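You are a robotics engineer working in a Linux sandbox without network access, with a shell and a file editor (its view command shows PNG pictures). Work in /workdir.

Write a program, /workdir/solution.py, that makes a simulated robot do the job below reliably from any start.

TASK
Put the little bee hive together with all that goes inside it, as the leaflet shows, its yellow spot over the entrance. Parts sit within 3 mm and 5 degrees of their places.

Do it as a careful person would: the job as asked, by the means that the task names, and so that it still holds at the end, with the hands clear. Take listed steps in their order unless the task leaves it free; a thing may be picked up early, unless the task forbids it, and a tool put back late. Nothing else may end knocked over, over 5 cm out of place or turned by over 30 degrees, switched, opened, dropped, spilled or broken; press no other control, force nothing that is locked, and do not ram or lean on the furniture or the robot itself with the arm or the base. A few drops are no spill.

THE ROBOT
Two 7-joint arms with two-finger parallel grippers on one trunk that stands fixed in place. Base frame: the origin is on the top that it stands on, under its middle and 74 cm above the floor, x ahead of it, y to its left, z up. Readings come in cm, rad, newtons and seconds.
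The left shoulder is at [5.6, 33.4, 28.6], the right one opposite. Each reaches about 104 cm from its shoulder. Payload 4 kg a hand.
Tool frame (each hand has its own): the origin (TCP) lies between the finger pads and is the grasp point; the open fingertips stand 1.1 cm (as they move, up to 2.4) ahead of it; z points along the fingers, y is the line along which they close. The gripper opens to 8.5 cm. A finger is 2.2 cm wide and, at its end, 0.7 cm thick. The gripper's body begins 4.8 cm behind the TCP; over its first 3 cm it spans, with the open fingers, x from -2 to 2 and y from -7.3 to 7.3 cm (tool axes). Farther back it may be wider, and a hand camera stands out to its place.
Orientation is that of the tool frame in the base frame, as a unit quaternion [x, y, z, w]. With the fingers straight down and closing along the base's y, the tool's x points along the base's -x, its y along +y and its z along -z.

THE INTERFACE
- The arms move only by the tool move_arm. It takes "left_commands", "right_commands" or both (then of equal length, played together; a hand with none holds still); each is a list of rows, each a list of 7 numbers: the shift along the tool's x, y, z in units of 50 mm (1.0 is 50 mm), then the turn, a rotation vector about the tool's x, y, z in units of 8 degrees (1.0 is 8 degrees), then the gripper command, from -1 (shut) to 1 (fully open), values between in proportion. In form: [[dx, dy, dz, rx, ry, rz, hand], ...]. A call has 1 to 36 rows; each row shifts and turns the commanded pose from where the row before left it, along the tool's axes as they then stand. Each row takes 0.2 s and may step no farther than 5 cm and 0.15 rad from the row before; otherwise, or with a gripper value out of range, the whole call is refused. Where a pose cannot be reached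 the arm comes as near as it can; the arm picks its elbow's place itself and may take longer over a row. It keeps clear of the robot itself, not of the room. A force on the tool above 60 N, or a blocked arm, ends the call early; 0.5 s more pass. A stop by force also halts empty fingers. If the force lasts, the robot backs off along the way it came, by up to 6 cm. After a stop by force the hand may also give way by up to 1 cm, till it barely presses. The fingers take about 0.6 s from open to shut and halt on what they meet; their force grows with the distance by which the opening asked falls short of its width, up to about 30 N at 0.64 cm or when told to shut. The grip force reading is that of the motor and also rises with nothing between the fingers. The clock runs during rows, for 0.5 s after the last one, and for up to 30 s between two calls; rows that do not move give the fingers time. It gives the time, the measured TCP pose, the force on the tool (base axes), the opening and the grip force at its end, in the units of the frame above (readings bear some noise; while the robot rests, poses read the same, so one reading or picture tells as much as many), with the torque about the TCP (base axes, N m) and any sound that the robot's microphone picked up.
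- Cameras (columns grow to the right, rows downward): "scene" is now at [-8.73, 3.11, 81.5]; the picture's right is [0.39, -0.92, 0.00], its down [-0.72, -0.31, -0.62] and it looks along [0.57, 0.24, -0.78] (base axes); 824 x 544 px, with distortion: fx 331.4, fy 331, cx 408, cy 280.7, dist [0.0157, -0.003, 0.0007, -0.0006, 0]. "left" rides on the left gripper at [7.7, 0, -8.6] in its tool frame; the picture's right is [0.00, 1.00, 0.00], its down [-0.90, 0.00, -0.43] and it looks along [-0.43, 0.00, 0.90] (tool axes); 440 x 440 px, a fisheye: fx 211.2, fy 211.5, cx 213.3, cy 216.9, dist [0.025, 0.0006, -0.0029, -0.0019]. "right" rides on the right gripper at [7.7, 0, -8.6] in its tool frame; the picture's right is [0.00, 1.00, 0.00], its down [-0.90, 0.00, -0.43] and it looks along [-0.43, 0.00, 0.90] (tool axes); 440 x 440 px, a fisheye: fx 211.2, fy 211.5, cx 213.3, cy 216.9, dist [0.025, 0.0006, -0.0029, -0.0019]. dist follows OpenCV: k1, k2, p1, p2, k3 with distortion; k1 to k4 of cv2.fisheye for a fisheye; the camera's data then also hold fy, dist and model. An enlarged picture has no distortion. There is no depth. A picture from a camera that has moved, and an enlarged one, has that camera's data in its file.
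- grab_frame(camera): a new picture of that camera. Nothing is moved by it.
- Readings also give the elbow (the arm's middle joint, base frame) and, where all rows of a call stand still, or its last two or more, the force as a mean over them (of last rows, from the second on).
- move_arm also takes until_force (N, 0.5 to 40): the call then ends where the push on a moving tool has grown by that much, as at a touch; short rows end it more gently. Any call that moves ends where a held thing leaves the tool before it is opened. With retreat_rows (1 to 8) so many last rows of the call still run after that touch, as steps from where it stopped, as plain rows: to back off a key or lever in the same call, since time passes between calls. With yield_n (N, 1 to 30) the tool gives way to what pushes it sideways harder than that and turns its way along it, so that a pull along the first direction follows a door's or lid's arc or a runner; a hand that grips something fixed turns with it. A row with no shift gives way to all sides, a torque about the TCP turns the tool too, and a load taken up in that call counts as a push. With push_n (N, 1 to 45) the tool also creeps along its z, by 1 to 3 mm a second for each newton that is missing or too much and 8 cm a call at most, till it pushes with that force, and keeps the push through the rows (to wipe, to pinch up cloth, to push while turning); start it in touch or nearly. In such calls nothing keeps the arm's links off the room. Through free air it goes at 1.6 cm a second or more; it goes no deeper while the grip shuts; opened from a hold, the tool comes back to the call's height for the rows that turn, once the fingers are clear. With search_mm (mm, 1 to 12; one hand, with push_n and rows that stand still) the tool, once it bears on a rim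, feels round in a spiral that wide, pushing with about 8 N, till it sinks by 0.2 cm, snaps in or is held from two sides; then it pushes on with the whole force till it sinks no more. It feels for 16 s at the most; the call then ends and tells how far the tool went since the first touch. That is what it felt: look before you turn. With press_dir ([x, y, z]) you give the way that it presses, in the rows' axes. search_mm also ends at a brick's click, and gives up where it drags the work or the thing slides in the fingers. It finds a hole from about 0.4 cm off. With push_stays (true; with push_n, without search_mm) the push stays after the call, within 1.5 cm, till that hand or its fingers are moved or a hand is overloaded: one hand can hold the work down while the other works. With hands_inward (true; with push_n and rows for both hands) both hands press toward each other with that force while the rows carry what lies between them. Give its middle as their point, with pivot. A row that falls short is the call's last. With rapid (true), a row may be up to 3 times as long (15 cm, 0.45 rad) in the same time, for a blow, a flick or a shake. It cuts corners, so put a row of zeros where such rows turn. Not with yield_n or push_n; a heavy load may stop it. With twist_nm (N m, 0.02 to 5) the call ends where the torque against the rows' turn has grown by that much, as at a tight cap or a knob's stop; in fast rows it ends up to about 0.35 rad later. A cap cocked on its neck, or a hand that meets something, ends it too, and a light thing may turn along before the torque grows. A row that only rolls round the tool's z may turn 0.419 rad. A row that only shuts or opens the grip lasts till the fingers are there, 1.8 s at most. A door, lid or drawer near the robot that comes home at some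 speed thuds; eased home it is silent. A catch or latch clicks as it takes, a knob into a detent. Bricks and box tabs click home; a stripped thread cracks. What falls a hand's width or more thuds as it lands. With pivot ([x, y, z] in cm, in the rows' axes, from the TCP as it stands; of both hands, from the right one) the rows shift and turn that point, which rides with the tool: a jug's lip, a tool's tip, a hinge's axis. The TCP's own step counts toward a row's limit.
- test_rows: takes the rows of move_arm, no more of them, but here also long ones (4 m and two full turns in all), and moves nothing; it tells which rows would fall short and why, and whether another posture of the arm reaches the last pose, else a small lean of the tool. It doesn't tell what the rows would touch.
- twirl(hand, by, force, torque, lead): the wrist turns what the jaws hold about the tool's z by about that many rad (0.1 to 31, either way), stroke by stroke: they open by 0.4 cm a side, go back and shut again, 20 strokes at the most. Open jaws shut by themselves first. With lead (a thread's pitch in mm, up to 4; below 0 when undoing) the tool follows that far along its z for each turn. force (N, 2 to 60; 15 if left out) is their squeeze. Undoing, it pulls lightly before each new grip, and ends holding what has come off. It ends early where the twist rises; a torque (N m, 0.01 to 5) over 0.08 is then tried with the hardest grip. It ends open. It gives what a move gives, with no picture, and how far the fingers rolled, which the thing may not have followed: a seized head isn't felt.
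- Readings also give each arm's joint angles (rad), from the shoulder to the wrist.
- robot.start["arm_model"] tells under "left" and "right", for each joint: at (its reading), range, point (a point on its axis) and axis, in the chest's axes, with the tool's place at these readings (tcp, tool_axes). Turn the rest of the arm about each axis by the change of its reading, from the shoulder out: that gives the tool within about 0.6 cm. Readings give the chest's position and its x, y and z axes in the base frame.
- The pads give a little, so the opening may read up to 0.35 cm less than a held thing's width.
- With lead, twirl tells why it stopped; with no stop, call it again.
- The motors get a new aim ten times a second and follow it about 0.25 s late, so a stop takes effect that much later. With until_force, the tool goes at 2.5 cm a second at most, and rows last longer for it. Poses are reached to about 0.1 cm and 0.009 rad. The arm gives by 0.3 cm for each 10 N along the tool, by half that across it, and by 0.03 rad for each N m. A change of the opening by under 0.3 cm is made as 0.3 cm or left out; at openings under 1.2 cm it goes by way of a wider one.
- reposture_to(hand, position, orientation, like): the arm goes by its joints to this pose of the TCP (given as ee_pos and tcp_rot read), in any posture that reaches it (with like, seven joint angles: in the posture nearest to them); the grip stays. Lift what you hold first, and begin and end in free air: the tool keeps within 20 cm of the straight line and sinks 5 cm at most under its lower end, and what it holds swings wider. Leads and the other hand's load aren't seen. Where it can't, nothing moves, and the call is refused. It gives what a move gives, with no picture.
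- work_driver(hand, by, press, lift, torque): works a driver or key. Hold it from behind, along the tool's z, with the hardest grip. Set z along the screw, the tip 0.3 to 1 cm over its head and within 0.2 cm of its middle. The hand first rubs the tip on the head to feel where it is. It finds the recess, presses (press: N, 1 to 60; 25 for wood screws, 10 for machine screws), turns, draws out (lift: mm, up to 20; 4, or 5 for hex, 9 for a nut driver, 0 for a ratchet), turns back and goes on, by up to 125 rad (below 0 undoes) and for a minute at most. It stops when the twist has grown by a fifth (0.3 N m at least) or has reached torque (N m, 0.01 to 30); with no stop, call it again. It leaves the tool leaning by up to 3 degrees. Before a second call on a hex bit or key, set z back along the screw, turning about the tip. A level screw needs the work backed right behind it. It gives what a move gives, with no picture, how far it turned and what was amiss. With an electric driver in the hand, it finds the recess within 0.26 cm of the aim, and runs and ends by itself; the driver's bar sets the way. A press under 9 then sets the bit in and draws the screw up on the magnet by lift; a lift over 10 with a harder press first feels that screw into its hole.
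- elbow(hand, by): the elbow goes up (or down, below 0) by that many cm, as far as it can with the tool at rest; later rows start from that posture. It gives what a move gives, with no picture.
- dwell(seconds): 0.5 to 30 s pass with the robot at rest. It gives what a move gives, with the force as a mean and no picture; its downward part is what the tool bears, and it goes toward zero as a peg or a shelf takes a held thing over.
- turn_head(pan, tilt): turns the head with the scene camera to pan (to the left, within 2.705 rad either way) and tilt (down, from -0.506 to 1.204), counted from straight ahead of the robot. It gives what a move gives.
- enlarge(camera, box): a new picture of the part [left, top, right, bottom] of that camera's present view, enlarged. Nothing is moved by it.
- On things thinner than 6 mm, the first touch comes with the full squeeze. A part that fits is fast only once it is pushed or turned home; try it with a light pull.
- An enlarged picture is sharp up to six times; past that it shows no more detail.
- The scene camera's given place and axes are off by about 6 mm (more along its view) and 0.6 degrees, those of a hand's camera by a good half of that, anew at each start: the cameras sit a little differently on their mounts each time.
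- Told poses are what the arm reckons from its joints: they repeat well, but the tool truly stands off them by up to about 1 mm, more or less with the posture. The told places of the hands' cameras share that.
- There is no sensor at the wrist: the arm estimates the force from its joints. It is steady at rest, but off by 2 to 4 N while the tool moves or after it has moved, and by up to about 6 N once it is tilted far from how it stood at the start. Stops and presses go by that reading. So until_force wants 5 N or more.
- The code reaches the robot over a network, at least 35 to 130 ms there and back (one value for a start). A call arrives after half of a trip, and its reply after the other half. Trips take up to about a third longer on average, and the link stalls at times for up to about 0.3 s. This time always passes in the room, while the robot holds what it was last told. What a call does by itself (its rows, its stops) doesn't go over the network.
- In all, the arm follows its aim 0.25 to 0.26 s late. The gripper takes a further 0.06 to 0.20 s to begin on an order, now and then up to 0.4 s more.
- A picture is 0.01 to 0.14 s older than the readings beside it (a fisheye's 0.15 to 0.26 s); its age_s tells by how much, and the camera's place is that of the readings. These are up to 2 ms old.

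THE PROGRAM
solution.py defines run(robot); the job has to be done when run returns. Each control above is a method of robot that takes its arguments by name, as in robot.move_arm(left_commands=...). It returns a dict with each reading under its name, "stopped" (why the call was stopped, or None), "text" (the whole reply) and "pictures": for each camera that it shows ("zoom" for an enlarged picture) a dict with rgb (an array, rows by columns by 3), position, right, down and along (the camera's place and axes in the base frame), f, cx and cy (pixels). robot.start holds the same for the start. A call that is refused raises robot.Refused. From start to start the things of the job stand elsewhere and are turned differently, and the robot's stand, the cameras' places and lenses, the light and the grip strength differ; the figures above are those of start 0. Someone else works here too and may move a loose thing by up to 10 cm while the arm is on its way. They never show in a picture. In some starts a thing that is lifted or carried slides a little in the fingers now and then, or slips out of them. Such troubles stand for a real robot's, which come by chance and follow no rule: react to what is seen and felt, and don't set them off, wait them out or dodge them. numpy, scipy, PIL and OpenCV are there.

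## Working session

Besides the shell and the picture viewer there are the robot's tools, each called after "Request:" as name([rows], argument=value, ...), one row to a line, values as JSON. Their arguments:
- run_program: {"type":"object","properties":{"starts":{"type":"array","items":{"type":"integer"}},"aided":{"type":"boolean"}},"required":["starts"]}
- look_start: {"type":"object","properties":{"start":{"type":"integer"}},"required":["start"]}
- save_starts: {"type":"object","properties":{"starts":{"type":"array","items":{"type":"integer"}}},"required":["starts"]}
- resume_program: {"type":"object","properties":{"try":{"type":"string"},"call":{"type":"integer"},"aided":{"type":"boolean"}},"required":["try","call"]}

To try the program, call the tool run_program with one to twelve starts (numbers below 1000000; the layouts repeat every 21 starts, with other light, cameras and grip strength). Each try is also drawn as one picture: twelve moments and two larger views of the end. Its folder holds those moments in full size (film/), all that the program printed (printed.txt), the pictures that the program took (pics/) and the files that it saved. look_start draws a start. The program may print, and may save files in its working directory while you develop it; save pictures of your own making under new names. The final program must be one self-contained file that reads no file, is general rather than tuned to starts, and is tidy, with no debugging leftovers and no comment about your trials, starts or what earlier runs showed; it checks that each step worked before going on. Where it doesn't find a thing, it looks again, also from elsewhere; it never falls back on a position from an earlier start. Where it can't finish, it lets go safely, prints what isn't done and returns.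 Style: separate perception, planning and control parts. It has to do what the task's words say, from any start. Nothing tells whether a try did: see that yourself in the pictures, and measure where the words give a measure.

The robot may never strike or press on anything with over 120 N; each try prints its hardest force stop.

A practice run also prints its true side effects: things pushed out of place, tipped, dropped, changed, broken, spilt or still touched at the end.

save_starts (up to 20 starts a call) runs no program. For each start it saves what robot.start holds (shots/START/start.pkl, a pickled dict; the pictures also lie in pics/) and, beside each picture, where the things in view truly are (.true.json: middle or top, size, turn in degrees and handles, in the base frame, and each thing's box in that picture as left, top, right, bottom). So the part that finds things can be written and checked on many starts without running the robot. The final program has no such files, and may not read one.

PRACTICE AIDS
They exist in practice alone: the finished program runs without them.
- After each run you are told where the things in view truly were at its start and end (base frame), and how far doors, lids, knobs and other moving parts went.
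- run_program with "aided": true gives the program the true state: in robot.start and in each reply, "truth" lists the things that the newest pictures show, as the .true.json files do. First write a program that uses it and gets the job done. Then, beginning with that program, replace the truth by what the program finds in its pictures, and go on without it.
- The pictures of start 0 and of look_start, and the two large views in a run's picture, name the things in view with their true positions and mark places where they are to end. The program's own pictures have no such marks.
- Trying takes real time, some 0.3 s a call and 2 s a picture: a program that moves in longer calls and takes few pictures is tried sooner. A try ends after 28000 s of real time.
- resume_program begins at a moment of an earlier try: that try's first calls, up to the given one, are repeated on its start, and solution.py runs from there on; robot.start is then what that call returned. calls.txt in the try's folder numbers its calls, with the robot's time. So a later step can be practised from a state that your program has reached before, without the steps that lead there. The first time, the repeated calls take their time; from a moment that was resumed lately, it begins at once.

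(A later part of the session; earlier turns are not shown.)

```bash
cd /workdir && cat src/a_geometry* src/b_kit* src/c_robot*
```

```text
"""Puts a little bee hive together with two arms and three cameras.

Lengths are in cm and angles in rad. A pose is a 4 x 4 matrix in the base frame.
The sections are: geometry, the kit, perception, planning, control and the job.
"""
from dataclasses import dataclass, field, replace
from functools import cached_property, lru_cache
from itertools import chain, cycle, islice, permutations, product

import cv2
import numpy as np
from scipy.spatial import ConvexHull
from scipy.spatial.transform import Rotation

# ======================================================================== geometry

X, Y, Z = np.eye(3)


def pose(position=(0, 0, 0), turn=(0, 0, 0)):
    """The pose with this position and this rotation vector or matrix."""
    turn = np.asarray(turn, float)
    result = np.eye(4)
    result[:3, :3] = turn if turn.ndim == 2 else cv2.Rodrigues(turn)[0]
    result[:3, 3] = position
    return result


def inverse(frame):
    return pose(-frame[:3, :3].T @ frame[:3, 3], frame[:3, :3].T)


def transform(frame, points):
    return np.asarray(points) @ frame[:3, :3].T + frame[:3, 3]


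def shifted(frame, shift):
    return pose(shift) @ frame


def turned(frame, turn, pivot):
    """The frame after a turn about a point."""
    return pose(pivot, turn) @ pose(-np.asarray(pivot)) @ frame


def turn_of(frame):
    return Rotation.from_matrix(frame[:3, :3]).as_rotvec()


def angle_between(one, other):
    return np.linalg.norm(turn_of(inverse(one) @ other))


def length(vectors):
    return np.linalg.norm(vectors, axis=-1)


def unit(vectors):
    return vectors / (length(vectors)[..., None] + 1e-12)


def tilt_of(frame):
    return np.arccos(np.clip(frame[2, 2], -1, 1))


def bounds(points, margin=0.0):
    return points.min(0) - margin, points.max(0) + margin


def box_round(points, margin=0.0):
    return np.array(list(product(*np.transpose(bounds(points, margin)))))


def grid(area, step):
    """Points all over an area, as columns by rows by 2."""
    return np.stack(np.meshgrid(*(np.arange(low, high, step) for low, high in np.transpose(area)), indexing="ij"), -1)


def span(half, middle=0.0):
    return middle - half, middle + half


def steps(reach, step):
    """Evenly spaced values from -reach to reach, with 0 among them."""
    count = int(round(reach / step))
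    return np.arange(-count, count + 1) * step


def box(xs, ys, zs, material):
    return np.array(list(product(xs, ys, zs)), float), material


def prism(axis, ends, section, material):
    """A convex section drawn along an axis (0, 1 or 2)."""
    return np.array([np.insert(corner, axis, end) for end in ends
                     for corner in np.asarray(section, float)]), material


def circle(radius, middle=(0, 0), corners=24):
    angles = np.arange(corners) * 2 * np.pi / corners
    return radius * np.c_[np.cos(angles), np.sin(angles)] + middle


def rounded_box(half_x, half_y, height, radius, material):
    ways = unit(np.array([X, Y, Z, (1, 1, 1), *permutations((0, 1, np.sqrt(3)))]))
    corner = np.array([half_x, half_y, height / 2]) - radius + radius * ways
    return np.concatenate([corner * signs for signs in product((-1, 1), repeat=3)]) + Z * height / 2, material


class Shape:
    """A union of convex solids, each given by its corners and its material."""

    def __init__(self, solids):
        self.hulls = [ConvexHull(corners) for corners, _ in solids]
        self.materials = np.array([material for _, material in solids])
        planes = [hull.equations[np.unique(hull.equations.round(4) + 0.0, axis=0, return_index=True)[1]]
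                  for hull in self.hulls]
        self.batches = []
        for count in sorted({len(each) for each in planes}):
            members = [k for k, each in enumerate(planes) if len(each) == count]
            self.batches.append((members, np.array([planes[k] for k in members], np.float32)))
        corners = np.concatenate([corners for corners, _ in solids])
        self.corners = corners[ConvexHull(corners).vertices]
        self.low, self.high = corners.min(0), corners.max(0)
        self.middle = (self.low + self.high) / 2
        self.radius = length(corners - self.middle).max()

    def distances(self, points):
        """Points by solids: about how far each point lies outside each solid."""
        result = np.empty((len(points), len(self.hulls)), np.float32)
        for members, planes in self.batches:
            heights = planes[..., :3].transpose(1, 0, 2) @ points.T.astype(np.float32)
            result[:, members] = (heights + planes[..., 3].T[..., None]).max(0).T
        return result

    def solid_at(self, points):
        distances = self.distances(points)
        return np.where(distances.min(1) < 0, distances.argmin(1), -1)

    def cast(self, origin, rays, swell=0.0):
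        """How far each unit ray goes before it meets the shape."""
        depth = np.full(len(rays), np.inf, np.float32)
        offset = self.middle - origin
        near = np.flatnonzero(offset @ offset - (rays @ offset) ** 2 < (self.radius + 2 * abs(swell)) ** 2)
        for _, planes in self.batches if len(near) else ():
            room = (swell - planes[..., 3] - planes[..., :3] @ origin.astype(np.float32)).T[..., None]
            rate = planes[..., :3].transpose(1, 0, 2) @ rays[near].T.astype(np.float32)
            rate[np.abs(rate) < 1e-7] = 1e-7
            reach = room / rate
            enter, leave = np.where(rate < 0, reach, 0).max(0), np.where(rate > 0, reach, np.inf).min(0)
            depth[near] = np.minimum(depth[near], np.where(enter < leave, enter, np.inf).min(0))
        return depth

    @cached_property
    def edges(self):
        """Points along the edges: place, direction and the normals of the two faces."""
        spacing = np.clip(self.radius / 25, 0.2, 1.0)
        rows = []
        for k, hull in enumerate(self.hulls):
            normals = hull.equations[:, :3]
            for face, (corners, neighbours) in enumerate(zip(hull.simplices, hull.neighbors)):
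                for opposite, other in enumerate(neighbours):
                    if other > face and normals[face] @ normals[other] < 0.9995:
                        start, end = hull.points[np.delete(corners, opposite)]
                        count = max(1, round(length(end - start) / spacing))
                        rows += [(start + (end - start) * (i + 0.5) / count, unit(end - start),
                                  normals[face], normals[other], (k, k, k)) for i in range(count)]
        place, way, one, two, owner = np.array(rows).transpose(1, 0, 2)
        owner = owner[:, 0].astype(int)
        beside, other_side, beyond = (self.solid_at(place + 0.03 * shift)
                                      for shift in (one - two, two - one, one + two))
        alike = lambda solid: (solid >= 0) & (solid != owner) & (self.materials[solid] == self.materials[owner])
        seam = (alike(beside) & (other_side < 0) | alike(other_side) & (beside < 0)) & (beyond < 0)
        buried = (beside >= 0) & (other_side >= 0) & (beyond >= 0)
        keep = ~(seam & ((one * two).sum(1) < 0.8)) & ~buried
        return place[keep], way[keep], one[keep], two[keep]

    @cached_property
    def faces(self):
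        """Points spread over the open surface: place, normal and material."""
        random = np.random.default_rng(0)
        triangles = np.concatenate([hull.points[hull.simplices] for hull in self.hulls])
        normals = np.concatenate([hull.equations[:, :3] for hull in self.hulls])
        materials = np.repeat(self.materials, [len(hull.simplices) for hull in self.hulls])
        areas = length(np.cross(triangles[:, 1] - triangles[:, 0], triangles[:, 2] - triangles[:, 0]))
        chosen = random.choice(len(areas), 900, p=areas / areas.sum())
        place = np.einsum("nk,nkd->nd", random.dirichlet((1, 1, 1), len(chosen)), triangles[chosen])
        bare = self.solid_at(place + 0.02 * normals[chosen]) < 0
        return place[bare], normals[chosen][bare], materials[chosen][bare]

    @cached_property
    def skin(self):
        """Points that stand for the shape in tests for room."""
        return np.concatenate([*(hull.points for hull in self.hulls), self.edges[0][::2], self.faces[0][:200]])

    @cached_property
    def lies(self):
        """The poses in which it rests on the plane z = 0, on each of its six sides; upright first."""
        planes, result = ConvexHull(self.corners).equations, []
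        for down in (-Z, X, -X, Y, -Y, Z):
            plane = planes[(planes[:, :3] @ down / -(planes[:, :3] @ self.middle + planes[:, 3])).argmax()]
            result.append(pose(-Z * plane[3], Rotation.align_vectors([-Z], [plane[:3]])[0].as_matrix()))
        return result

    def in_sight(self, eye, points):
        """Which of the shape's own points it does not hide from the eye."""
        rays = points - eye
        return self.cast(eye, unit(rays), -0.002) > length(rays) - 0.06

    def edges_in_sight(self, eye, among=slice(None)):
        """Creases that face the eye and the outlines of round faces."""
        place, _, one, two = (each[among] for each in self.edges)
        first, second = ((eye - place) * one).sum(1) > 0, ((eye - place) * two).sum(1) > 0
        shown = np.where((one * two).sum(1) < 0.8, first | second, first != second)
        shown[shown] = self.in_sight(eye, place[shown])
        return shown

    def faces_in_sight(self, eye, among=slice(None)):
        place, normal, _ = (each[among] for each in self.faces)
        shown = (unit(eye - place) * normal).sum(1) > 0.15
        shown[shown] = self.in_sight(eye, place[shown])
        return shown


def gap(some, others, enough):
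    """The least distance between two lists of (shape, pose), below 0 where they overlap; at most enough."""
    least = enough
    for one, other in product(some, others):
        if length(transform(one[1], one[0].middle) - transform(other[1], other[0].middle)) \
                > one[0].radius + other[0].radius + enough:
            continue
        for (probe, probe_pose), (shape, frame) in ((one, other), (other, one)):
            points = transform(inverse(frame) @ probe_pose, probe.skin)
            points = points[((points > shape.low - enough) & (points < shape.high + enough)).all(1)]
            if len(points):
                least = min(least, shape.distances(points).min())
    return least


def heights(solids, spots):
    """How high the solids reach over each spot."""
    eye, flat = np.append(spots.mean((0, 1)), 2000.0), spots.reshape(-1, 2)
    rays = unit(np.c_[flat, np.zeros(len(flat))] - eye)
    depth = np.min([shape.cast(transform(inverse(frame), eye), rays @ frame[:3, :3]) for shape, frame in solids], 0)
    return np.maximum(eye[2] + depth * rays[:, 2], 0).reshape(spots.shape[:2])


# ======================================================================== the kit
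# Each part has its origin under its middle; x points to the hive's front, z up.

SIDES = (-1, 1)
FRAME_SLOTS = (1.3, -1.4, -4.1, -6.8)
GROOVE, FEEDER_SLOT, ENTRANCE = 3.1, 6.0, -4.45
SMALL_HOLE, BIG_HOLE = -2.75, 5.0
BOARD_HEIGHT = 0.9
FIXTURES, ROUND = ("board", "rack"), ("cork", "plug")


def rack_solids():
    """The blocks that keep the frames upright and the plug's socket, in the board's frame."""
    cuts = [-41, *(edge for y in (-39, -34, -29, -24) for edge in span(0.8, y)), -19.3, -18.7, -17]
    outer, inner = (circle(radius, (11.5, 4), 8) for radius in (1.1, 0.8))
    return [*(box(span(0.4, x), ys, (BOARD_HEIGHT, 3.3), "wood") for x in (5.5, 11.5) for ys in zip(cuts[::2], cuts[1::2])),
            *(prism(2, (BOARD_HEIGHT, 3.55), [outer[k - 1], outer[k], inner[k], inner[k - 1]], "wood") for k in range(8))]


def floor_solids():
    middle, rim = -1.25, (1.2, 2.6)
    cleat = np.array([(0.08, 1.2), (0.08, 2.8), (0.52, 3.53), (1.02, 3.53), (1.02, 1.2)])
    solids = [box(span(8.75), span(10.6), (0, 1.2), "cream"),
              box(span(0.6, middle - 5.8), span(9.5), rim, "cream"),
              box(span(0.6, middle + 5.8), (-9.5, ENTRANCE - 3.1), rim, "cream"),
              box(span(0.6, middle + 5.8), (ENTRANCE + 3.1, 9.5), rim, "cream"),
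              prism(1, span(5), cleat * (-1, 1) + (middle - 6.4, 0), "cream"),
              prism(1, (2, 7), cleat + (middle + 6.4, 0), "cream")]
    for side in SIDES:
        solids += [box(span(5.2, middle), span(0.6, side * 8.9), rim, "cream"),
                   prism(0, span(3, middle), (cleat + (9.5, 0)) * (side, 1), "cream")]
    return solids


def block_solids():
    return [box(span(0.6), span(3), (0.77, 1.4), "red"),
            *(box(span(0.6), (side * 0.9, side * 3), (0, 0.77), "red") for side in SIDES)]


def body_solids():
    cuts = [-9.5, *(edge for y in sorted((*FRAME_SLOTS, FEEDER_SLOT)) for edge in span(0.79, y)), 9.5]
    rail = np.array([(0.25, 0), (0.25, 9.85), (0.4, 10), (0.57, 10), (0.57, 0)])
    solids = [prism(0, (6.3, 6.41), circle(1.7, (ENTRANCE, 4.5)), "yellow")]
    for side in SIDES:
        lining = span(0.3, side * 5.5)
        solids += [box(span(5.2), span(0.6, side * 8.9), (0, 10), "blue"),
                   box(span(0.3, side * 6.1), span(9.5), (0, 10), "blue"),
                   box(lining, span(9.5), (0, 9.35), "wood")]
        solids += [prism(0, lining, [(a, 9.35), (a, 9.8), (a + 0.2 * (a > -9), 10),
                                     (b - 0.2 * (b < 9), 10), (b, 9.8), (b, 9.35)], "wood")
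                   for a, b in zip(cuts[::2], cuts[1::2])]
        solids += [prism(0, span(0.2, side * 5), rail * (way, 1) + (GROOVE, 0), "wood") for way in SIDES]
    return solids


def excluder_solids():
    return [box(span(5.1), span(0.2), (10.6, 12.1), "green"),
            box(span(4.2), span(0.2), (0, 1.6), "green"),
            box(span(4.2), span(0.19), (1.6, 10.6), "grid"),
            *(box(span(0.45, side * 4.65), span(0.2), (0, 10.6), "green") for side in SIDES)]


def frame_solids():
    return [box(span(5.7), span(0.7), (8.6, 10.1), "wood"),
            box(span(4.23), span(0.69), (0, 0.6), "wood"),
            box(span(4.23), span(0.15), (0.6, 8.6), "wax"),
            *(box((side * 4.23, side * 4.76), span(0.69), (0, 8.6), "wood") for side in SIDES)]


def feeder_solids():
    solids = [box(span(5), span(2.1), (0, 0.35), "orange")]
    for side in SIDES:
        solids += [box(span(5), span(0.15, side * 1.95), (0.35, 7.5), "orange"),
                   box(span(0.15, side * 4.85), span(1.8), (0.35, 7.5), "orange"),
                   box(span(0.35, side * 5.35), span(0.7), (6, 7.5), "orange")]
    return solids


def crown_solids():
    solids = [box(span(5.8), span(8.9), (1.2, 1.77), "wood"),
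              prism(2, (1.7, 1.78), circle(0.68, (0, SMALL_HOLE)), "hole"),
              prism(2, (1.7, 1.78), circle(1.17, (0, BIG_HOLE)), "hole")]
    for side in SIDES:
        solids += [box(span(0.3, side * 6.1), span(9.5), (0, 3.7), "wood"),
                   box(span(5.8), span(0.3, side * 9.2), (0, 3.7), "wood")]
    return solids


def stopper_solids(stem, cap, neck, height, material):
    return [prism(2, (0, neck), circle(stem), material), prism(2, (neck, height), circle(cap), material)]


def roof_solids():
    solids = [box(span(7.19), span(10.28), (4.57, 5.17), "tin"), box(span(0.88), span(5.9), (5.17, 7.2), "cream"),
              box(span(6.6), span(9.7), (4.5, 4.57), "cream")]
    for side in SIDES:
        solids += [box((side * 6.6, side * 7.19), span(10.28), (0, 4.57), "cream"),
                   box(span(6.6), (side * 9.7, side * 10.28), (0, 4.57), "cream")]
    return solids


SHAPES = {
    "board": Shape([box(span(16), span(43), (0, BOARD_HEIGHT), "slate")]),
    "rack": Shape(rack_solids()),
    "floor": Shape(floor_solids()),
    "block": Shape(block_solids()),
    "body": Shape(body_solids()),
    "excluder": Shape(excluder_solids()),
    "frame": Shape(frame_solids()),
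    "feeder": Shape(feeder_solids()),
    "fondant": Shape([rounded_box(4.45, 1.6, 6.8, 0.3, "white")]),
    "crown": Shape(crown_solids()),
    "cork": Shape(stopper_solids(1.13, 1.6, 0.7, 2.1, "wood")),
    "plug": Shape(stopper_solids(0.6, 1.1, 2.5, 3.8, "yellow")),
    "roof": Shape(roof_solids()),
}


# ======================================================================== the robot's build

HANDS = {"left": 1, "right": -1}
UPPER_ARM, FOREARM, WRIST_TO_TCP, ARM_RADIUS = 42.1, 31.4, 31.0, 5.5
FULL_OPENING = 8.5
LENS = np.array([7.7, 0, -8.6])
FACING = pose(turn=np.diag([1.0, -1.0, -1.0]))  # fingers down, the hand's camera on the far side
CAMERA_POD = Shape([box((3, 10.3), span(2.6), (-13.5, -8.0), "robot")])


def other_hand(hand):
    return "right" if hand == "left" else "left"


def shoulder(hand):
    return np.array([6.0, 33.2 * HANDS[hand], 28.6])


def fingertip(opening):
    """How far the fingertips stand ahead of the TCP."""
    return np.sqrt(5.67 ** 2 - (opening / 2 - 0.55) ** 2) - 3.2


@lru_cache(maxsize=None)
def gripper(opening):
    half, tip = opening / 2, fingertip(opening)
    links = np.array([(half + 0.1, tip - 3.5), (half + 2.5, tip - 3.5), (max(half + 3.2, 6.8), -6.0),
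                      (6.8, -9.5), (0, -9.5), (max(half - 2.2, 0), -4.6)])
    solids = [box(span(2.6), span(4.3), (-9, -4.8), "robot"),
              prism(2, (-WRIST_TO_TCP, -8.3), circle(4.6, corners=12), "robot"),
              prism(2, span(6, -WRIST_TO_TCP), circle(6.5, corners=12), "robot")]
    for side in SIDES:
        solids += [box(span(1.1), span(0.35, side * (half + 0.35)), (tip - 3.75, tip), "robot"),
                   box(span(0.75), span(0.71, side * (half + 0.71)), (tip - 3.75, tip - 0.65), "robot"),
                   prism(0, span(2), links * (side, 1), "robot")]
    return Shape(solids)


def hand_solids(tool, opening, with_pod=True):
    return [(gripper(round(float(opening), 1)), tool)] + [(CAMERA_POD, tool)] * with_pod


def wrist_of(tool):
    return transform(tool, -WRIST_TO_TCP * Z)


def lean_and_roll(tool):
    """Splits an orientation into a lean of the fingers from straight down and a roll from FACING."""
    axis = np.cross(-Z, tool[:3, 2])
    lean = unit(axis) * np.arctan2(length(axis), -tool[2, 2])
    upright = pose(turn=-lean) @ tool
    return np.append(lean, np.arctan2(upright[1, 0], upright[0, 0]))


def tool_pose(position, angles):
    """The inverse of lean_and_roll."""
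    return pose(position, angles[:3]) @ pose(turn=Z * angles[3]) @ FACING


def between(start, end, share):
    """A pose on the way from one to another; the wrist never rolls through its stop."""
    mix = lambda one, other: one + (other - one) * share
    return tool_pose(mix(start[:3, 3], end[:3, 3]), mix(lean_and_roll(start), lean_and_roll(end)))


def within_reach(hand, tool):
    """Whether the arm gets to a pose with its elbow high and the wrist's joints well within their ranges."""
    line = wrist_of(tool) - shoulder(hand)
    distance, way = length(line), unit(line)
    if not 28 < distance < UPPER_ARM + FOREARM - 1.5:
        return False
    along = (UPPER_ARM ** 2 - FOREARM ** 2 + distance ** 2) / (2 * distance)
    forearm = unit(line - way * along - unit(Z - way * way[2]) * np.sqrt(UPPER_ARM ** 2 - along ** 2))
    x, y, z = forearm @ tool[:3, :3]
    downward = unit(tool[:3, 2] - forearm * z) @ unit(forearm * forearm[2] - Z)
    return -0.39 < z < 0.95 and downward > -0.6 and max(abs(np.arctan2(y, x)), abs(lean_and_roll(tool)[3])) < 2.7
```

```bash
cd /workdir && cat src/d_view* src/e_percept* | head -c 29000
```

```text
# ======================================================================== perception

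class Lens:
    """Maps points in a camera's frame to pixels and back."""

    def __init__(self, picture):
        self.focal = np.array([picture["f"], picture.get("fy", picture["f"])])
        self.centre = np.array([picture["cx"], picture["cy"]])
        self.size = np.array(picture["rgb"].shape[1::-1])
        self.fisheye = picture.get("model") == "fisheye"
        self.dist = picture.get("dist")

    def pixels(self, points):
        x, y, z, k = points[..., 0], points[..., 1], points[..., 2], self.dist
        if self.fisheye:
            radius = np.hypot(x, y) + 1e-9
            angle = np.minimum(np.arctan2(radius, z), 1.5)
            scale = angle * np.polyval([*k[::-1], 1], angle * angle) / radius
            x, y = x * scale, y * scale
        else:
            x, y = x / np.maximum(z, 1e-3), y / np.maximum(z, 1e-3)
            if k is not None:
                r2 = np.minimum(x * x + y * y, 4)
                scale = np.polyval([k[4], k[1], k[0], 1], r2)
                x, y = (x * scale + 2 * k[2] * x * y + k[3] * (r2 + 2 * x * x),
                        y * scale + k[2] * (r2 + 2 * y * y) + 2 * k[3] * x * y)
        return np.stack([x, y], -1) * self.focal + self.centre

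    def rays(self, pixels):
        flat = (pixels - self.centre) / self.focal
        for _ in range(5):
            radius = np.minimum(length(flat)[..., None], 1.5) + 1e-9
            rays = np.concatenate([unit(flat) * np.sin(radius), np.cos(radius)] if self.fisheye
                                  else [flat, np.ones_like(radius)], -1)
            flat = flat + (pixels - self.pixels(rays)) / self.focal
        return unit(rays)

    def shows(self, pixels):
        inside = ((pixels > 4) & (pixels < self.size - 5)).all(-1)
        return inside & (length(pixels - self.centre) < 1.03 * self.focal[0]) if self.fisheye else inside

    def window(self, points):
        """The box to enlarge so that it shows these points, or None if the plain picture does as well."""
        flat = points[:, :2] / np.maximum(points[:, 2:], 1e-3)
        low, high = flat.min(0), flat.max(0)
        half = self.size / 2 * max(((high - low) / self.size).max(), 1 / (6 * self.focal[0]))
        if self.size[0] / (2 * half[0]) < 1.15 * self.focal[0]:
            return None
        grid = np.stack(np.meshgrid(steps(1, 0.5), steps(1, 0.5)), -1) * half + (low + high) / 2
        pixels = self.pixels(np.dstack([grid, np.ones(grid.shape[:2])]))
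        first = np.maximum([pixels[:, 0, 0].max(), pixels[0, :, 1].max()], 0)
        last = np.minimum([pixels[:, -1, 0].min(), pixels[-1, :, 1].min()], self.size)
        return [int(value) for value in (*first, *last)] if (last - first > 20).all() else None


def camera_pose(picture):
    axes = Rotation.from_matrix(np.c_[picture["right"], picture["down"], picture["along"]])
    return pose(picture["position"], axes.as_matrix())


# For each material: the ranges of hue (degrees), saturation and brightness.
COLOURS = {
    "blue": ((175, 230), (0.14, 1), (0.1, 1)),
    "green": ((95, 170), (0.33, 1), (0.08, 1)),
    "red": ((-12, 16), (0.52, 1), (0.2, 1)),
    "orange": ((10, 40), (0.72, 1), (0.1, 1)),
    "yellow": ((38, 64), (0.5, 1), (0.3, 1)),
    "wood": ((12, 44), (0.27, 0.75), (0.15, 1)),
    "wax": ((22, 50), (0.55, 1), (0.08, 1)),
    "cream": ((-180, 180), (0, 0.33), (0.42, 1)),
    "white": ((-180, 180), (0, 0.3), (0.38, 1)),
    "tin": ((-180, 180), (0, 0.3), (0.35, 1)),
    "slate": ((-180, 180), (0, 0.25), (0.12, 0.55)),
    "hole": ((-180, 180), (0, 1), (0, 0.25)),
}
COLOURS["grid"] = COLOURS["green"]
WAYS = 8  # edge directions that are told apart


@dataclass(eq=False)
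class Thing:
    kind: str
    pose: np.ndarray
    settled: bool = True  # it rests flat on something, so its height and tilt are known

    @property
    def shape(self):
        return SHAPES[self.kind]

    @property
    def middle(self):
        return transform(self.pose, self.shape.middle)

    @property
    def corners(self):
        return transform(self.pose, self.shape.corners)


def solids_of(things):
    return [(thing.shape, thing.pose) for thing in things]


def interpolate(image, pixels):
    grid = pixels.reshape(len(pixels), -1, 2).astype(np.float32)
    values = cv2.remap(image, grid, None, cv2.INTER_LINEAR, borderMode=cv2.BORDER_REPLICATE)
    return values.reshape(pixels.shape[:-1] + image.shape[2:])


@dataclass(eq=False)
class Mount:
    """How a camera truly sits against its told place, and how far its bearer may turn off its own."""
    play: float
    error: np.ndarray = field(default_factory=lambda: np.eye(4))


class View:
    """A picture, the place that it was taken from and the robot's own parts that may be in it."""

    def __init__(self, picture, mount, solids, limbs):
        self.rgb, self.lens, self.told = picture["rgb"], Lens(picture), camera_pose(picture)
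        self.mount, self.solids, self.limbs = mount, solids, limbs
        self.wobble = np.eye(4)  # how far the arm or head stood off its told pose
        self.maps = {}

    @property
    def place(self):
        return self.told @ self.mount.error @ self.wobble

    def project(self, points):
        return self.lens.pixels(transform(inverse(self.place), points))

    def scale(self, point):
        """Pixels to a cm at a point."""
        return self.lens.focal[0] / length(point - self.place[:3, 3])

    def depth(self, rays, solids):
        """How far rays from the camera go before they meet the solids or the robot."""
        eye, depth = self.place[:3, 3], np.full(len(rays), np.inf)
        for swell, some in ((0.0, solids), (0.15, self.solids)):
            for shape, frame in some:
                depth = np.minimum(depth, shape.cast(transform(inverse(frame), eye), rays @ frame[:3, :3], swell))
        balls = self.limbs - eye
        along = rays @ balls.T
        met = (along > 0) & ((balls ** 2).sum(1) - along ** 2 < ARM_RADIUS ** 2)
        return np.minimum(depth, np.where(met, along, np.inf).min(1, initial=np.inf))

    def sees(self, points, solids):
        rays = points - self.place[:3, 3]
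        shown = self.lens.shows(self.project(points))
        shown[shown] = self.depth(unit(rays[shown]), solids) > length(rays[shown]) - 0.1
        return shown

    def edges_of(self, thing, others):
        """The places and directions of the thing's edge points that are in sight."""
        shown = thing.shape.edges_in_sight(transform(inverse(thing.pose), self.place[:3, 3]))
        places, ways = transform(thing.pose, thing.shape.edges[0][shown]), thing.shape.edges[1][shown]
        shown = self.sees(places, solids_of(other for other in others if other is not thing))
        return places[shown], ways[shown] @ thing.pose[:3, :3].T

    @cached_property
    def smooth(self):
        return cv2.GaussianBlur(np.log(self.rgb.astype(np.float32) + 25), (0, 0), 0.7)

    def colour_map(self, material):
        """How well each pixel's colour goes with a material, from 0 to 1."""
        if material not in self.maps:
            hsv = cv2.cvtColor(cv2.blur(self.rgb, (3, 3)).astype(np.float32) / 255, cv2.COLOR_RGB2HSV)
            (first, last), *ranges = COLOURS[material]
            off_hue = np.abs((hsv[..., 0] - (first + last) / 2 + 180) % 360 - 180) - (last - first) / 2
            fit = np.clip(1 - off_hue / 8, 0, 1)
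            for channel, (low, high) in zip((1, 2), ranges):
                fit *= np.clip(1 - np.maximum(low - hsv[..., channel], hsv[..., channel] - high) / 0.1, 0, 1)
            self.maps[material] = fit
        return self.maps[material]

    def edge_maps(self, slack):
        """For each direction, how strong an edge lies within some pixels of each pixel."""
        slack = int(np.clip(round(slack), 1, 16))
        if slack not in self.maps:
            across, down = (cv2.Sobel(self.smooth, cv2.CV_32F, *order) / 8 for order in ((1, 0), (0, 1)))
            disc = cv2.getStructuringElement(cv2.MORPH_ELLIPSE, (slack | 1, slack | 1))
            maps = []
            for angle in np.arange(WAYS) * np.pi / WAYS:
                step = length(down * np.cos(angle) - across * np.sin(angle))
                drift = length(across * np.cos(angle) + down * np.sin(angle))
                strength = np.maximum(step - 1.5 * drift, 0).astype(np.float32)
                strength = strength ** 2 / (strength ** 2 + 0.05 ** 2)
                maps.append(cv2.GaussianBlur(cv2.dilate(strength, disc), (0, 0), slack / 2.5))
            self.maps[slack] = np.array(maps)
        return self.maps[slack]

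    def depth_map(self, solids):
        """The depth of the solids and the robot at every fourth pixel."""
        width, height = self.lens.size
        pixels = np.stack(np.meshgrid(np.arange(1.5, width + 1, 4), np.arange(1.5, height + 1, 4)), -1)
        rays = self.lens.rays(pixels.reshape(-1, 2)) @ self.place[:3, :3].T
        return self.depth(rays, solids).reshape(pixels.shape[:2])

    def steps_across(self, places, ways, reach):
        """For each edge point: its normal in the picture, and where and how strong the steps of colour along it are."""
        pixels = self.project(places)
        along = unit(self.project(places + 0.02 * ways) - pixels)
        normals = along[:, ::-1] * (-1, 1)
        offsets = steps(int(reach) + 1, 0.5)
        line = pixels[:, None] + normals[:, None] * offsets[:, None]
        colours = sum(interpolate(self.smooth, line + along[:, None] * k) for k in (-2, 0, 2)) / 3
        slope = length(colours[:, 2:] - colours[:, :-2])
        before, here, after = slope[:, :-2], slope[:, 1:-1], slope[:, 2:]
        peak = (here > before) & (here >= after) & (here > 0.02)
        where = offsets[2:-2] + 0.25 * (before - after) / np.minimum(before - 2 * here + after, -1e-6)
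        strength = np.where(peak, here / (here + 0.08), 0) ** 2
        best = np.argsort(-strength, axis=1)[:, :6]
        return normals, np.take_along_axis(where * peak, best, 1), np.take_along_axis(strength, best, 1)


# ------------------------------------------------------------------------ fitting edges

@dataclass
class Freedom:
    """Things that move as one, and how far along and about the axes of a frame they may be off."""
    things: list
    frame: np.ndarray
    spread: tuple


def standing(things, shift=0.5, rise=1e-3):
    return Freedom(things, pose(things[0].middle), (shift, shift, rise, 1e-4, 1e-4, shift / 8))


def unbound(thing):
    return Freedom([thing], pose(thing.middle), (0.4, 0.4, 0.4, 0.05, 0.05, 0.05))


def gripped(thing, tool):
    return Freedom([thing], tool, (0.3, 0.12, 0.3, 0.015, 0.05, 0.015))


def fit(views, freedoms, scenery, blurs=(0.2, 0.1, 0.05), calibrate=False):
    """Moves the free things, and the views a little, until the things' edges lie on those in the pictures."""
    for view in views:
        view.wobble = np.eye(4)
    mounts = list(dict.fromkeys(view.mount for view in views)) if calibrate else []
    spreads = ([freedom.spread for freedom in freedoms] + [(0.05,) * 3 + (view.mount.play,) * 3 for view in views]
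               + [(0.8,) * 3 + (0.012,) * 3] * len(mounts))
    slots = {id(unknown): 6 * k + np.arange(6) for k, unknown in enumerate([*freedoms, *views, *mounts])}
    firmness = 1 / np.concatenate(spreads) ** 2
    moved = np.zeros(len(firmness))
    for blur in blurs:
        readings = []
        for view, freedom in product(views, freedoms):
            cameras = [view, view.mount] if calibrate else [view]
            for thing in freedom.things:
                places, ways = view.edges_of(thing, scenery)
                if len(places) < 6:
                    continue
                scale, pixels = view.scale(places.mean(0)), view.project(places)
                normals, where, strength = view.steps_across(places, ways, max(3, 3 * blur * scale))
                pull = np.stack([((view.project(places + 1e-3 * axis) - pixels) * normals).sum(1) * 1e3
                                 for axis in (X, Y, Z)], 1)
                rates = np.hstack([twist_rates(freedom.frame, places, pull)]
                                  + [-twist_rates(view.place, places, pull)] * len(cameras))
                readings.append((np.concatenate([slots[id(unknown)] for unknown in (freedom, *cameras)]),
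                                 rates, where, strength, max(0.8, blur * scale)))
        change = solve_edges(readings, firmness, moved)
        moved += change
        motion = lambda unknown: pose(*change[slots[id(unknown)]].reshape(2, 3))
        for freedom in freedoms:
            for thing in freedom.things:
                thing.pose = freedom.frame @ motion(freedom) @ inverse(freedom.frame) @ thing.pose
        for view in views:
            view.wobble = view.wobble @ motion(view)
        for mount in mounts:
            mount.error = mount.error @ motion(mount)


def solve_edges(readings, firmness, moved):
    """Least squares in which each edge point is drawn to the steps of colour near it."""
    change = np.zeros(len(moved))
    for _ in range(8):
        normal, right = np.diag(firmness), -firmness * (moved + change)
        for slots, rates, where, strength, width in readings:
            miss = where - (rates @ change[slots])[:, None]
            share = strength * np.exp(-0.5 * (miss / width) ** 2)
            share /= (share.sum(1, keepdims=True) + 0.1) * 5 * width ** 2
            normal[np.ix_(slots, slots)] += rates.T @ (rates * share.sum(1, keepdims=True))
            right[slots] += rates.T @ (share * miss).sum(1)
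        change += np.linalg.solve(normal, right)
    return change


def twist_rates(frame, places, pull):
    """How fast edge points move in the picture with a shift and a turn in the frame's axes."""
    pull = pull @ frame[:3, :3]
    return np.c_[pull, np.cross(transform(inverse(frame), places), pull)]


def evidence(views, thing, scenery, unseen=0.0):
    """How well the views bear out that the thing is where it is thought to be, from 0 to 1."""
    met, colours = [], []
    for view in views:
        places, ways = view.edges_of(thing, scenery)
        if len(places) < 6:
            continue
        _, where, strength = view.steps_across(places, ways, 5)
        width = max(1.0, 0.06 * view.scale(thing.middle))
        met.append((np.minimum(strength / 0.15, 1) * np.exp(-0.5 * (where / width) ** 2)).max(1))
        shown = thing.shape.faces_in_sight(transform(inverse(thing.pose), view.place[:3, 3]))
        places, materials = transform(thing.pose, thing.shape.faces[0][shown]), thing.shape.faces[2][shown]
        shown = view.sees(places, solids_of(other for other in scenery if other is not thing))
        for material in set(materials[shown]):
            colours.append(interpolate(view.colour_map(material), view.project(places[shown & (materials == material)])))
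    if sum(map(len, met)) < 15 or not colours:
        return unseen
    return float(np.concatenate(met).mean() * np.sqrt(np.concatenate(colours).mean()))


# ------------------------------------------------------------------------ searching

CELL = 0.5  # of a map of heights
SIGHT_LINES = np.array([way for way in product(range(-2, 3), repeat=3) if max(map(abs, way)) == 2], float)


@lru_cache(maxsize=None)
def sketch(kind):
    """A few edge and face points of a kind, and which of them show from each of SIGHT_LINES."""
    shape = SHAPES[kind]
    edges = np.random.default_rng(0).permutation(len(shape.edges[0]))[:220]
    faces = np.arange(110)
    eyes = shape.middle + 60 * unit(SIGHT_LINES + (0.03, 0.02, 0.01))
    return (edges, np.array([shape.edges_in_sight(eye, edges) for eye in eyes]),
            faces, np.array([shape.faces_in_sight(eye, faces) for eye in eyes]))


class Search:
    """Scores many poses of one kind of thing at once, by colour and by edges."""

    def __init__(self, views, kind, scenery):
        self.views, self.kind, self.shape = views, kind, SHAPES[kind]
        self.solids = solids_of(thing for thing in scenery if thing.kind != "board")
        self.depths = [view.depth_map(self.solids) for view in views]
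        self.step = np.clip(self.shape.radius / 4, 0.7, 2.5)
        count = int(np.clip(1.3 * self.shape.radius / self.step, 3, 15)) * 4
        self.headings = np.outer(np.arange(count) * 2 * np.pi / count, Z)

    def scores(self, poses, slack):
        """With no slack given, by colour alone."""
        edges, edges_shown, faces, faces_shown = sketch(self.kind)
        sums, counts = np.zeros((2, len(poses))), np.zeros((2, len(poses)))
        for view, depth in zip(self.views, self.depths):
            local = (inverse(view.place) @ poses).astype(np.float32)
            turns, shifts = local[:, :3, :3], local[:, :3, 3]
            eyes = -np.einsum("kij,ki->kj", turns, shifts) - self.shape.middle
            lines = (eyes @ unit(SIGHT_LINES).T).argmax(1)

            def sample(places, shown):
                which, index = np.nonzero(shown[lines])
                points = (turns @ places.T.astype(np.float32))[which, :, index] + shifts[which]
                pixels = view.lens.pixels(points)
                cells = np.clip(pixels + 0.5, 0, view.lens.size - 1).astype(int)
                gap = depth[cells[:, 1] // 4, cells[:, 0] // 4] - length(points)
                free = view.lens.shows(pixels) & (gap > -0.3)
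                return which[free], index[free], points[free], pixels[free], cells[free], gap[free] > 0.3

            def add(row, which, values):
                sums[row] += np.bincount(which, values, len(poses))
                counts[row] += np.bincount(which, minlength=len(poses))

            which, index, _, _, cells, own = sample(self.shape.faces[0][faces], faces_shown)
            materials, material = np.unique(self.shape.faces[2][faces], return_inverse=True)
            maps = np.array([view.colour_map(name) for name in materials])
            add(0, which, own * maps[material[index], cells[:, 1], cells[:, 0]])
            if slack:
                which, index, points, pixels, cells, own = sample(self.shape.edges[0][edges], edges_shown)
                ways = (turns @ self.shape.edges[1][edges].T.astype(np.float32))[which, :, index]
                along = view.lens.pixels(points + 0.2 * ways) - pixels
                way = np.round(np.arctan2(along[:, 1], along[:, 0]) * WAYS / np.pi).astype(int) % WAYS
                maps = view.edge_maps(slack * view.scale(poses[:, :3, 3].mean(0)))
                add(1, which, own * maps[way, cells[:, 1], cells[:, 0]])
        colour, edge = sums / (counts + 8)
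        return np.sqrt(colour) * edge if slack else colour

    def best(self, poses, slack, count, apart=0.0):
        """The best poses, each some way off the better ones."""
        scores = np.concatenate([self.scores(poses[k:k + 3000], slack) for k in range(0, len(poses), 3000)])
        poses = poses[np.argsort(-scores)[:count * 60 if apart else count]]
        marks = poses[:, :3] @ np.c_[self.shape.middle + self.shape.radius * np.c_[X, Y].T, (1, 1)].T
        kept, left = [], np.ones(len(poses), bool)
        while apart and left.any() and len(kept) < count:
            kept.append(left.argmax())
            left &= np.linalg.norm(marks - marks[kept[-1]], axis=1).max(1) > apart
        return poses[kept] if apart else poses

    def around(self, poses, shifts, turns):
        """Each pose with every shift and every turn about the thing's middle."""
        middles = poses[:, :3, :3] @ self.shape.middle + poses[:, :3, 3]
        result = np.tile(np.eye(4), (len(poses), len(turns), len(shifts), 1, 1))
        matrices = Rotation.from_rotvec(turns).as_matrix() @ poses[:, None, :3, :3]
        result[..., :3, :3] = matrices[:, :, None]
        result[..., :3, 3] = (middles[:, None] - matrices @ self.shape.middle)[:, :, None] + shifts
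        return result.reshape(-1, 4, 4)

    def narrow(self, poses, reach, axes=(X, Y, Z), count=1):
        """The best poses within reach of the given ones, shifted along two axes and turned about a third."""
        while reach > 0.25:
            step = reach / 3
            shifts = np.array([a * axes[0] + b * axes[1] for a, b in product(steps(reach, step), repeat=2)])
            turns = np.outer(steps(reach, step) / max(self.shape.radius, 3), axes[2])
            turns = np.zeros((1, 3)) if self.kind in ROUND and abs(poses[0, :3, 2] @ axes[2]) > 0.9 else turns
            poses = self.best(self.around(poses, shifts, turns), step, count, apart=reach)
            reach = step
        return poses

    def standing_in(self, area, height):
        """Likely poses of the thing, upright at this height within an area."""
        spots = grid(area, self.step).reshape(-1, 2)
        feet = np.c_[spots, np.full(len(spots), height + 0.3)]
        for shape, frame in self.solids if self.kind != "board" else ():
            feet = feet[shape.solid_at(transform(inverse(frame), feet)) < 0]
        poses = self.around(np.eye(4)[None], feet - 0.3 * Z, self.headings)
        poses = self.best(self.best(poses, None, 4000), self.step, 14, apart=1.5 * self.step)
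        return self.narrow(poses, self.step, count=6)

    def dropped(self, turns, spots, ground, corner):
        """For each turn and spot, the pose in which the thing first touches a map of heights."""
        probes = self.shape.skin[::len(self.shape.skin) // 60 + 1]
        points = (np.concatenate([self.shape.corners, probes]) - self.shape.middle) @ turns.transpose(0, 2, 1)
        poses = np.tile(np.eye(4), (len(turns), len(spots), 1, 1))
        for k, (turn, some) in enumerate(zip(turns, points)):
            cells = np.clip((spots[:, None] + some[:, :2] - corner) / CELL + 0.5, 0, np.array(ground.shape) - 1).astype(int)
            poses[k, :, :3, :3] = turn
            poses[k, :, :3, 3] = np.c_[spots, (ground[cells[..., 0], cells[..., 1]] - some[:, 2]).max(1)] \
                - turn @ self.shape.middle
        return poses.reshape(-1, 4, 4)

    def jostle(self, poses, reach, count):
        """Improves poses by random shifts and turns that grow smaller, and keeps the best."""
        random = np.random.default_rng(0)
        while reach > 0.25:
            trials = np.repeat(poses[:, None], 160, 1)
            middles = trials[:, 1:, :3, :3] @ self.shape.middle + trials[:, 1:, :3, 3]
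            shifts, turns = random.normal(0, reach / 2.5, (2, 159, 3)) * random.uniform(0.3, 1.2, (159, 1))
            trials[:, 1:, :3, :3] = Rotation.from_rotvec(1.5 * turns / self.shape.radius).as_matrix() @ trials[:, 1:, :3, :3]
            trials[:, 1:, :3, 3] = middles + shifts - trials[:, 1:, :3, :3] @ self.shape.middle
            scores = np.array([self.scores(group, reach / 2) for group in trials])
            order = np.argsort(-scores.max(1))[:max(count, int(0.75 * len(poses)))]
            poses, reach = trials[order, scores.argmax(1)[order]], 0.8 * reach
        return poses[:count]

    def fallen_in(self, area, supports):
        """Likely poses of the thing after a fall within an area, any way up, on or against the supports."""
        low, high = bounds(np.array(area), self.shape.radius)
        tops = heights(supports, grid((low, high), CELL)).astype(np.float32)
        grounds = tops, cv2.erode(tops, np.ones((5, 5)))
        flat = np.array([pose(turn=heading)[:3, :3] @ lie[:3, :3] for lie in self.shape.lies for heading in self.headings])
        turns = np.concatenate([flat, Rotation.random(500, 0).as_matrix()])
        spots = grid(area, self.step).reshape(-1, 2)
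        promise = np.max([self.scores(self.dropped(turn[None], spots, ground, low), None)
                          for turn in turns[::23] for ground in grounds], 0)
        spots = spots[np.argsort(-promise)[:90]]
        poses = np.concatenate([self.best(self.dropped(turns, spots, ground, low), None, 4000) for ground in grounds])
        poses = self.jostle(self.best(poses, self.step, 50, apart=1.5 * self.step), 1.5 * self.step, 4)
        flips = Rotation.create_group("O").as_rotvec() @ poses[0, :3, :3].T
        return [*poses, *self.jostle(self.around(poses[:1], np.zeros((1, 3)), flips), self.step, 8)]


def overlaps(thing, scenery):
    solid = [other for other in without(scenery, thing) if not (thing.kind in ROUND and other.kind == "crown")]
    return thing.kind != "board" and gap(solids_of([thing]), solids_of(solid), 0) < -0.3


def choose(views, thing, poses, freedom_of, scenery, along=(), habit=0.0):
    """Fits the thing from each pose, leaves it at the best and returns the evidence; habit favours the first."""
    others = [other for freedom in along for other in freedom.things]
    before, results = [other.pose for other in others], []
    for start in poses:
        thing.pose = start
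        fit(views, [freedom_of(thing), *along], scenery)
        score = evidence(views, thing, scenery) * (0.4 if overlaps(thing, scenery) else 1)
        results.append((score + habit * (not results), score, thing.pose, [other.pose for other in others],
                        [view.wobble for view in views]))
        for other, frame in zip(others, before):
            other.pose = frame
    _, score, thing.pose, frames, wobbles = max(results, key=lambda result: result[0])
    for other, frame in zip(others, frames):
        other.pose = frame
    for view, wobble in zip(views, wobbles):
        view.wobble = wobble
    return score


def without(things, *left_out):
    return [thing for thing in things if thing not in left_out]


def resting(thing):
    return standing([thing])


def relocate(views, thing, scenery, reach, freedom_of=resting, axes=(X, Y, Z), along=()):
    """Looks for the thing near where it is thought to be. Returns the evidence."""
    found = Search(views, thing.kind, without(scenery, thing)).narrow(thing.pose[None], reach, axes, count=2)
    return choose(views, thing, [thing.pose, *found], freedom_of, scenery, along, habit=0.06)


def find(views, thing, scenery, area):
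    """Looks for the thing standing upright anywhere in an area. Returns the evidence for the best guess."""
    height = {"board": 0.0, "plug": BOARD_HEIGHT + 0.2}.get(thing.kind, BOARD_HEIGHT)
    poses = Search(views, thing.kind, without(scenery, thing)).standing_in(area, height)
    return choose(views, thing, poses, resting, scenery)


def find_fallen(views, thing, scenery, area, guesses):
    """Looks for the thing any way up, in an area and near some poses. False, and nothing changes, if in vain."""
    before, others = thing.pose, without(scenery, thing)
    search = Search(views, thing.kind, others)
    poses = [*guesses, *search.jostle(np.array(guesses), 1.5, 2), *search.standing_in(area, BOARD_HEIGHT)[:3],
             *search.fallen_in(area, solids_of(others))]
    if choose(views, thing, poses, unbound, scenery) < SURE + 0.05:
        thing.pose = before
        return False
    relabel(thing)
    lay_flat(thing)
    return True


def lay_flat(thing):
    """Puts a thing that lies on the board, as nearly as can be seen, exactly onto it."""
    thing.settled = False
    for lie in thing.shape.lies:
        up = thing.pose[:3, :3] @ lie[2, :3]
        rise = transform(lie, thing.shape.middle)[2] + BOARD_HEIGHT - thing.middle[2]
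        if up[2] > np.cos(min(0.3 / thing.shape.radius, 0.1)) and abs(rise) < 0.15:
            thing.pose, thing.settled = shifted(turned(thing.pose, np.cross(up, Z), thing.middle), Z * rise), True


def relabel(thing):
    """Of the poses in which a symmetrical part looks the same, gives it the plainest."""
    frame = thing.pose
    if thing.kind in ROUND:
        level = abs(frame[2, 2]) > 0.95
        spin = np.arctan2(frame[1, 0], frame[1, 1]) if level else np.arctan2(frame[2, 1], -frame[2, 0])
        thing.pose = frame @ pose(turn=-Z * spin)
    elif thing.kind == "fondant" and frame[2, 2] < 0:
        thing.pose = turned(frame, frame[:3, 1] * np.pi, thing.middle)


# ------------------------------------------------------------------------ the scene

CERTAIN, SURE, DOUBTFUL = 0.6, 0.45, 0.3  # evidence
LANDMARKS = ("body", "feeder", "floor", "roof")
KIT = (*LANDMARKS, "board", "fondant", "frame", "frame", "frame", "frame", "excluder", "crown", "block", "plug", "cork")


class Scene:
    """Where the things are and how the cameras sit, as the pictures have shown."""

    def __init__(self):
        self.things, self.hive = [], []
        self.mounts = {"scene": Mount(0.0007), **{hand: Mount(0.002) for hand in HANDS}}

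    def one(self, kind):
        return next((thing for thing in self.things if thing.kind == kind), None)

    @property
    def corners(self):
        return np.concatenate([thing.corners for thing in self.things])

    @property
    def loose(self):
        return [thing for thing in without(self.things, *self.hive) if thing.kind not in FIXTURES]

    def area(self, point=(0, 0), reach=1000.0):
        """The part of the board and its margin that lies within reach of a point."""
 
```

```bash
cd /workdir && cat src/d_view* src/e_percept* | tail -c +29001
```

```text
       low, high = bounds(self.one("board").corners[:, :2], 5)
        middle = np.clip(point[:2], low, high)
        return np.maximum(low, middle - reach), np.minimum(high, middle + reach)

    def missing(self, kinds):
        known = [thing.kind for thing in self.things]
        return [kind for k, kind in enumerate(kinds) if kinds[:k + 1].count(kind) > known.count(kind)]

    def discover(self, views, kinds, area):
        """Looks for those of the kinds that are not yet known."""
        for kind in self.missing(kinds):
            thing = Thing(kind, np.eye(4))
            if find(views, thing, [*self.things, thing], self.area() if self.one("board") else area) > SURE:
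                self.things.append(thing)
                if kind == "board":
                    thing.pose = thing.pose @ pose(turn=Z * np.pi * (thing.pose[0, 0] < 0))
                    self.things.append(Thing("rack", thing.pose))

    def calibrate(self, head, hands):
        """Sets the cameras' mounts right by the things that all of them see."""
        before = {thing: thing.middle for thing in self.things}
        self.things = [thing for thing in self.things if relocate(hands, thing, self.things, 4) > DOUBTFUL]
        if self.things:
            shift = np.median([thing.middle - before[thing] for thing in self.things], 0)
            head.mount.error = inverse(head.told) @ shifted(head.told @ head.mount.error, shift)
            self.refine([head, *hands], (0.4, 0.25, 0.12, 0.06))

    def refine(self, views, blurs=(0.12, 0.06, 0.04)):
        fit(views, [resting(thing) for thing in self.things], self.things, blurs, calibrate=True)

    def confirm(self, views, thing):
        """Measures a loose thing anew. False, and nothing changes, if it isn't near its place."""
        before = thing.pose
        if relocate(views, thing, self.things, 1.5, resting if thing.settled else unbound) < SURE:
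            thing.pose = before
            return False
        relabel(thing)
        return True

    def recover(self, views, thing, area, guesses):
        """Looks in an area for a thing, any way up, and for what it has upset. False if it isn't found."""
        upset = [other for other in without(self.loose, thing) if evidence(views, other, self.things, unseen=1.0) < DOUBTFUL]
        if not find_fallen(views, thing, without(self.things, *upset), area, guesses):
            return False
        while upset:
            other = upset.pop()
            find_fallen(views, other, without(self.things, *upset), self.area(other.middle, 13), [other.pose])
        return True

    def take_in(self, thing, seat):
        """Counts a part as one with the hive from now on, level and at the height of its seat."""
        local = inverse(seat) @ thing.pose
        thing.pose = seat @ pose(transform(local, thing.shape.middle) * (1, 1, 0), Z * np.arctan2(local[1, 0], local[0, 0]))
        self.hive.append(thing)

    def hive_evidence(self, views):
        scores = [evidence(views, thing, self.things, None) for thing in self.hive if thing.shape.radius > 10]
        return max([score for score in scores if score is not None] or [SURE])

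    def trace_hive(self, views):
        """Follows the hive as a whole if it has been moved."""
        marker = self.one("body") if self.one("body") in self.hive else self.hive[0]
        before, places = marker.pose, [inverse(marker.pose) @ thing.pose for thing in self.hive]
        search = Search(views, marker.kind, without(self.things, *self.hive))
        results = []
        for start in (before, *search.standing_in(self.area(marker.middle, 13), before[2, 3])):
            for thing, place in zip(self.hive, places):
                thing.pose = start @ place
            fit(views, [standing(self.hive)], self.things)
            results.append((self.hive_evidence(views) - 0.03 * angle_between(before, marker.pose), marker.pose))
        score, best = max(results, key=lambda result: result[0])
        for thing, place in zip(self.hive, places):
            thing.pose = (best if score > SURE else before) @ place
        return score > SURE

    def refresh(self, views):
        """Follows whatever the views show to have been set down elsewhere."""
        for thing in self.loose:
            before = thing.pose
            if thing.settled and evidence(views, thing, self.things, unseen=1.0) < DOUBTFUL \
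                    and find(views, thing, self.things, self.area(thing.middle, 13)) < CERTAIN:
                thing.pose = before
        if self.hive_evidence(views) < SURE:
            self.trace_hive(views)

    def measure(self, views, thing, tool=None):
        """Measures a part, held by a tool or let go, together with the hive. False if either isn't seen."""
        fit(views, [standing(self.hive)], self.things)
        if self.hive_evidence(views) < SURE and not self.trace_hive(views) and self.hive_evidence(views) < DOUBTFUL:
            return False
        freedom_of = unbound if tool is None else lambda thing: gripped(thing, tool)
        axes = (X, Z, Y) if tool is None else tool[:3, [0, 2, 1]].T
        return relocate(views, thing, self.things, 1.5, freedom_of, axes, [standing(self.hive)]) > SURE - 0.05
```

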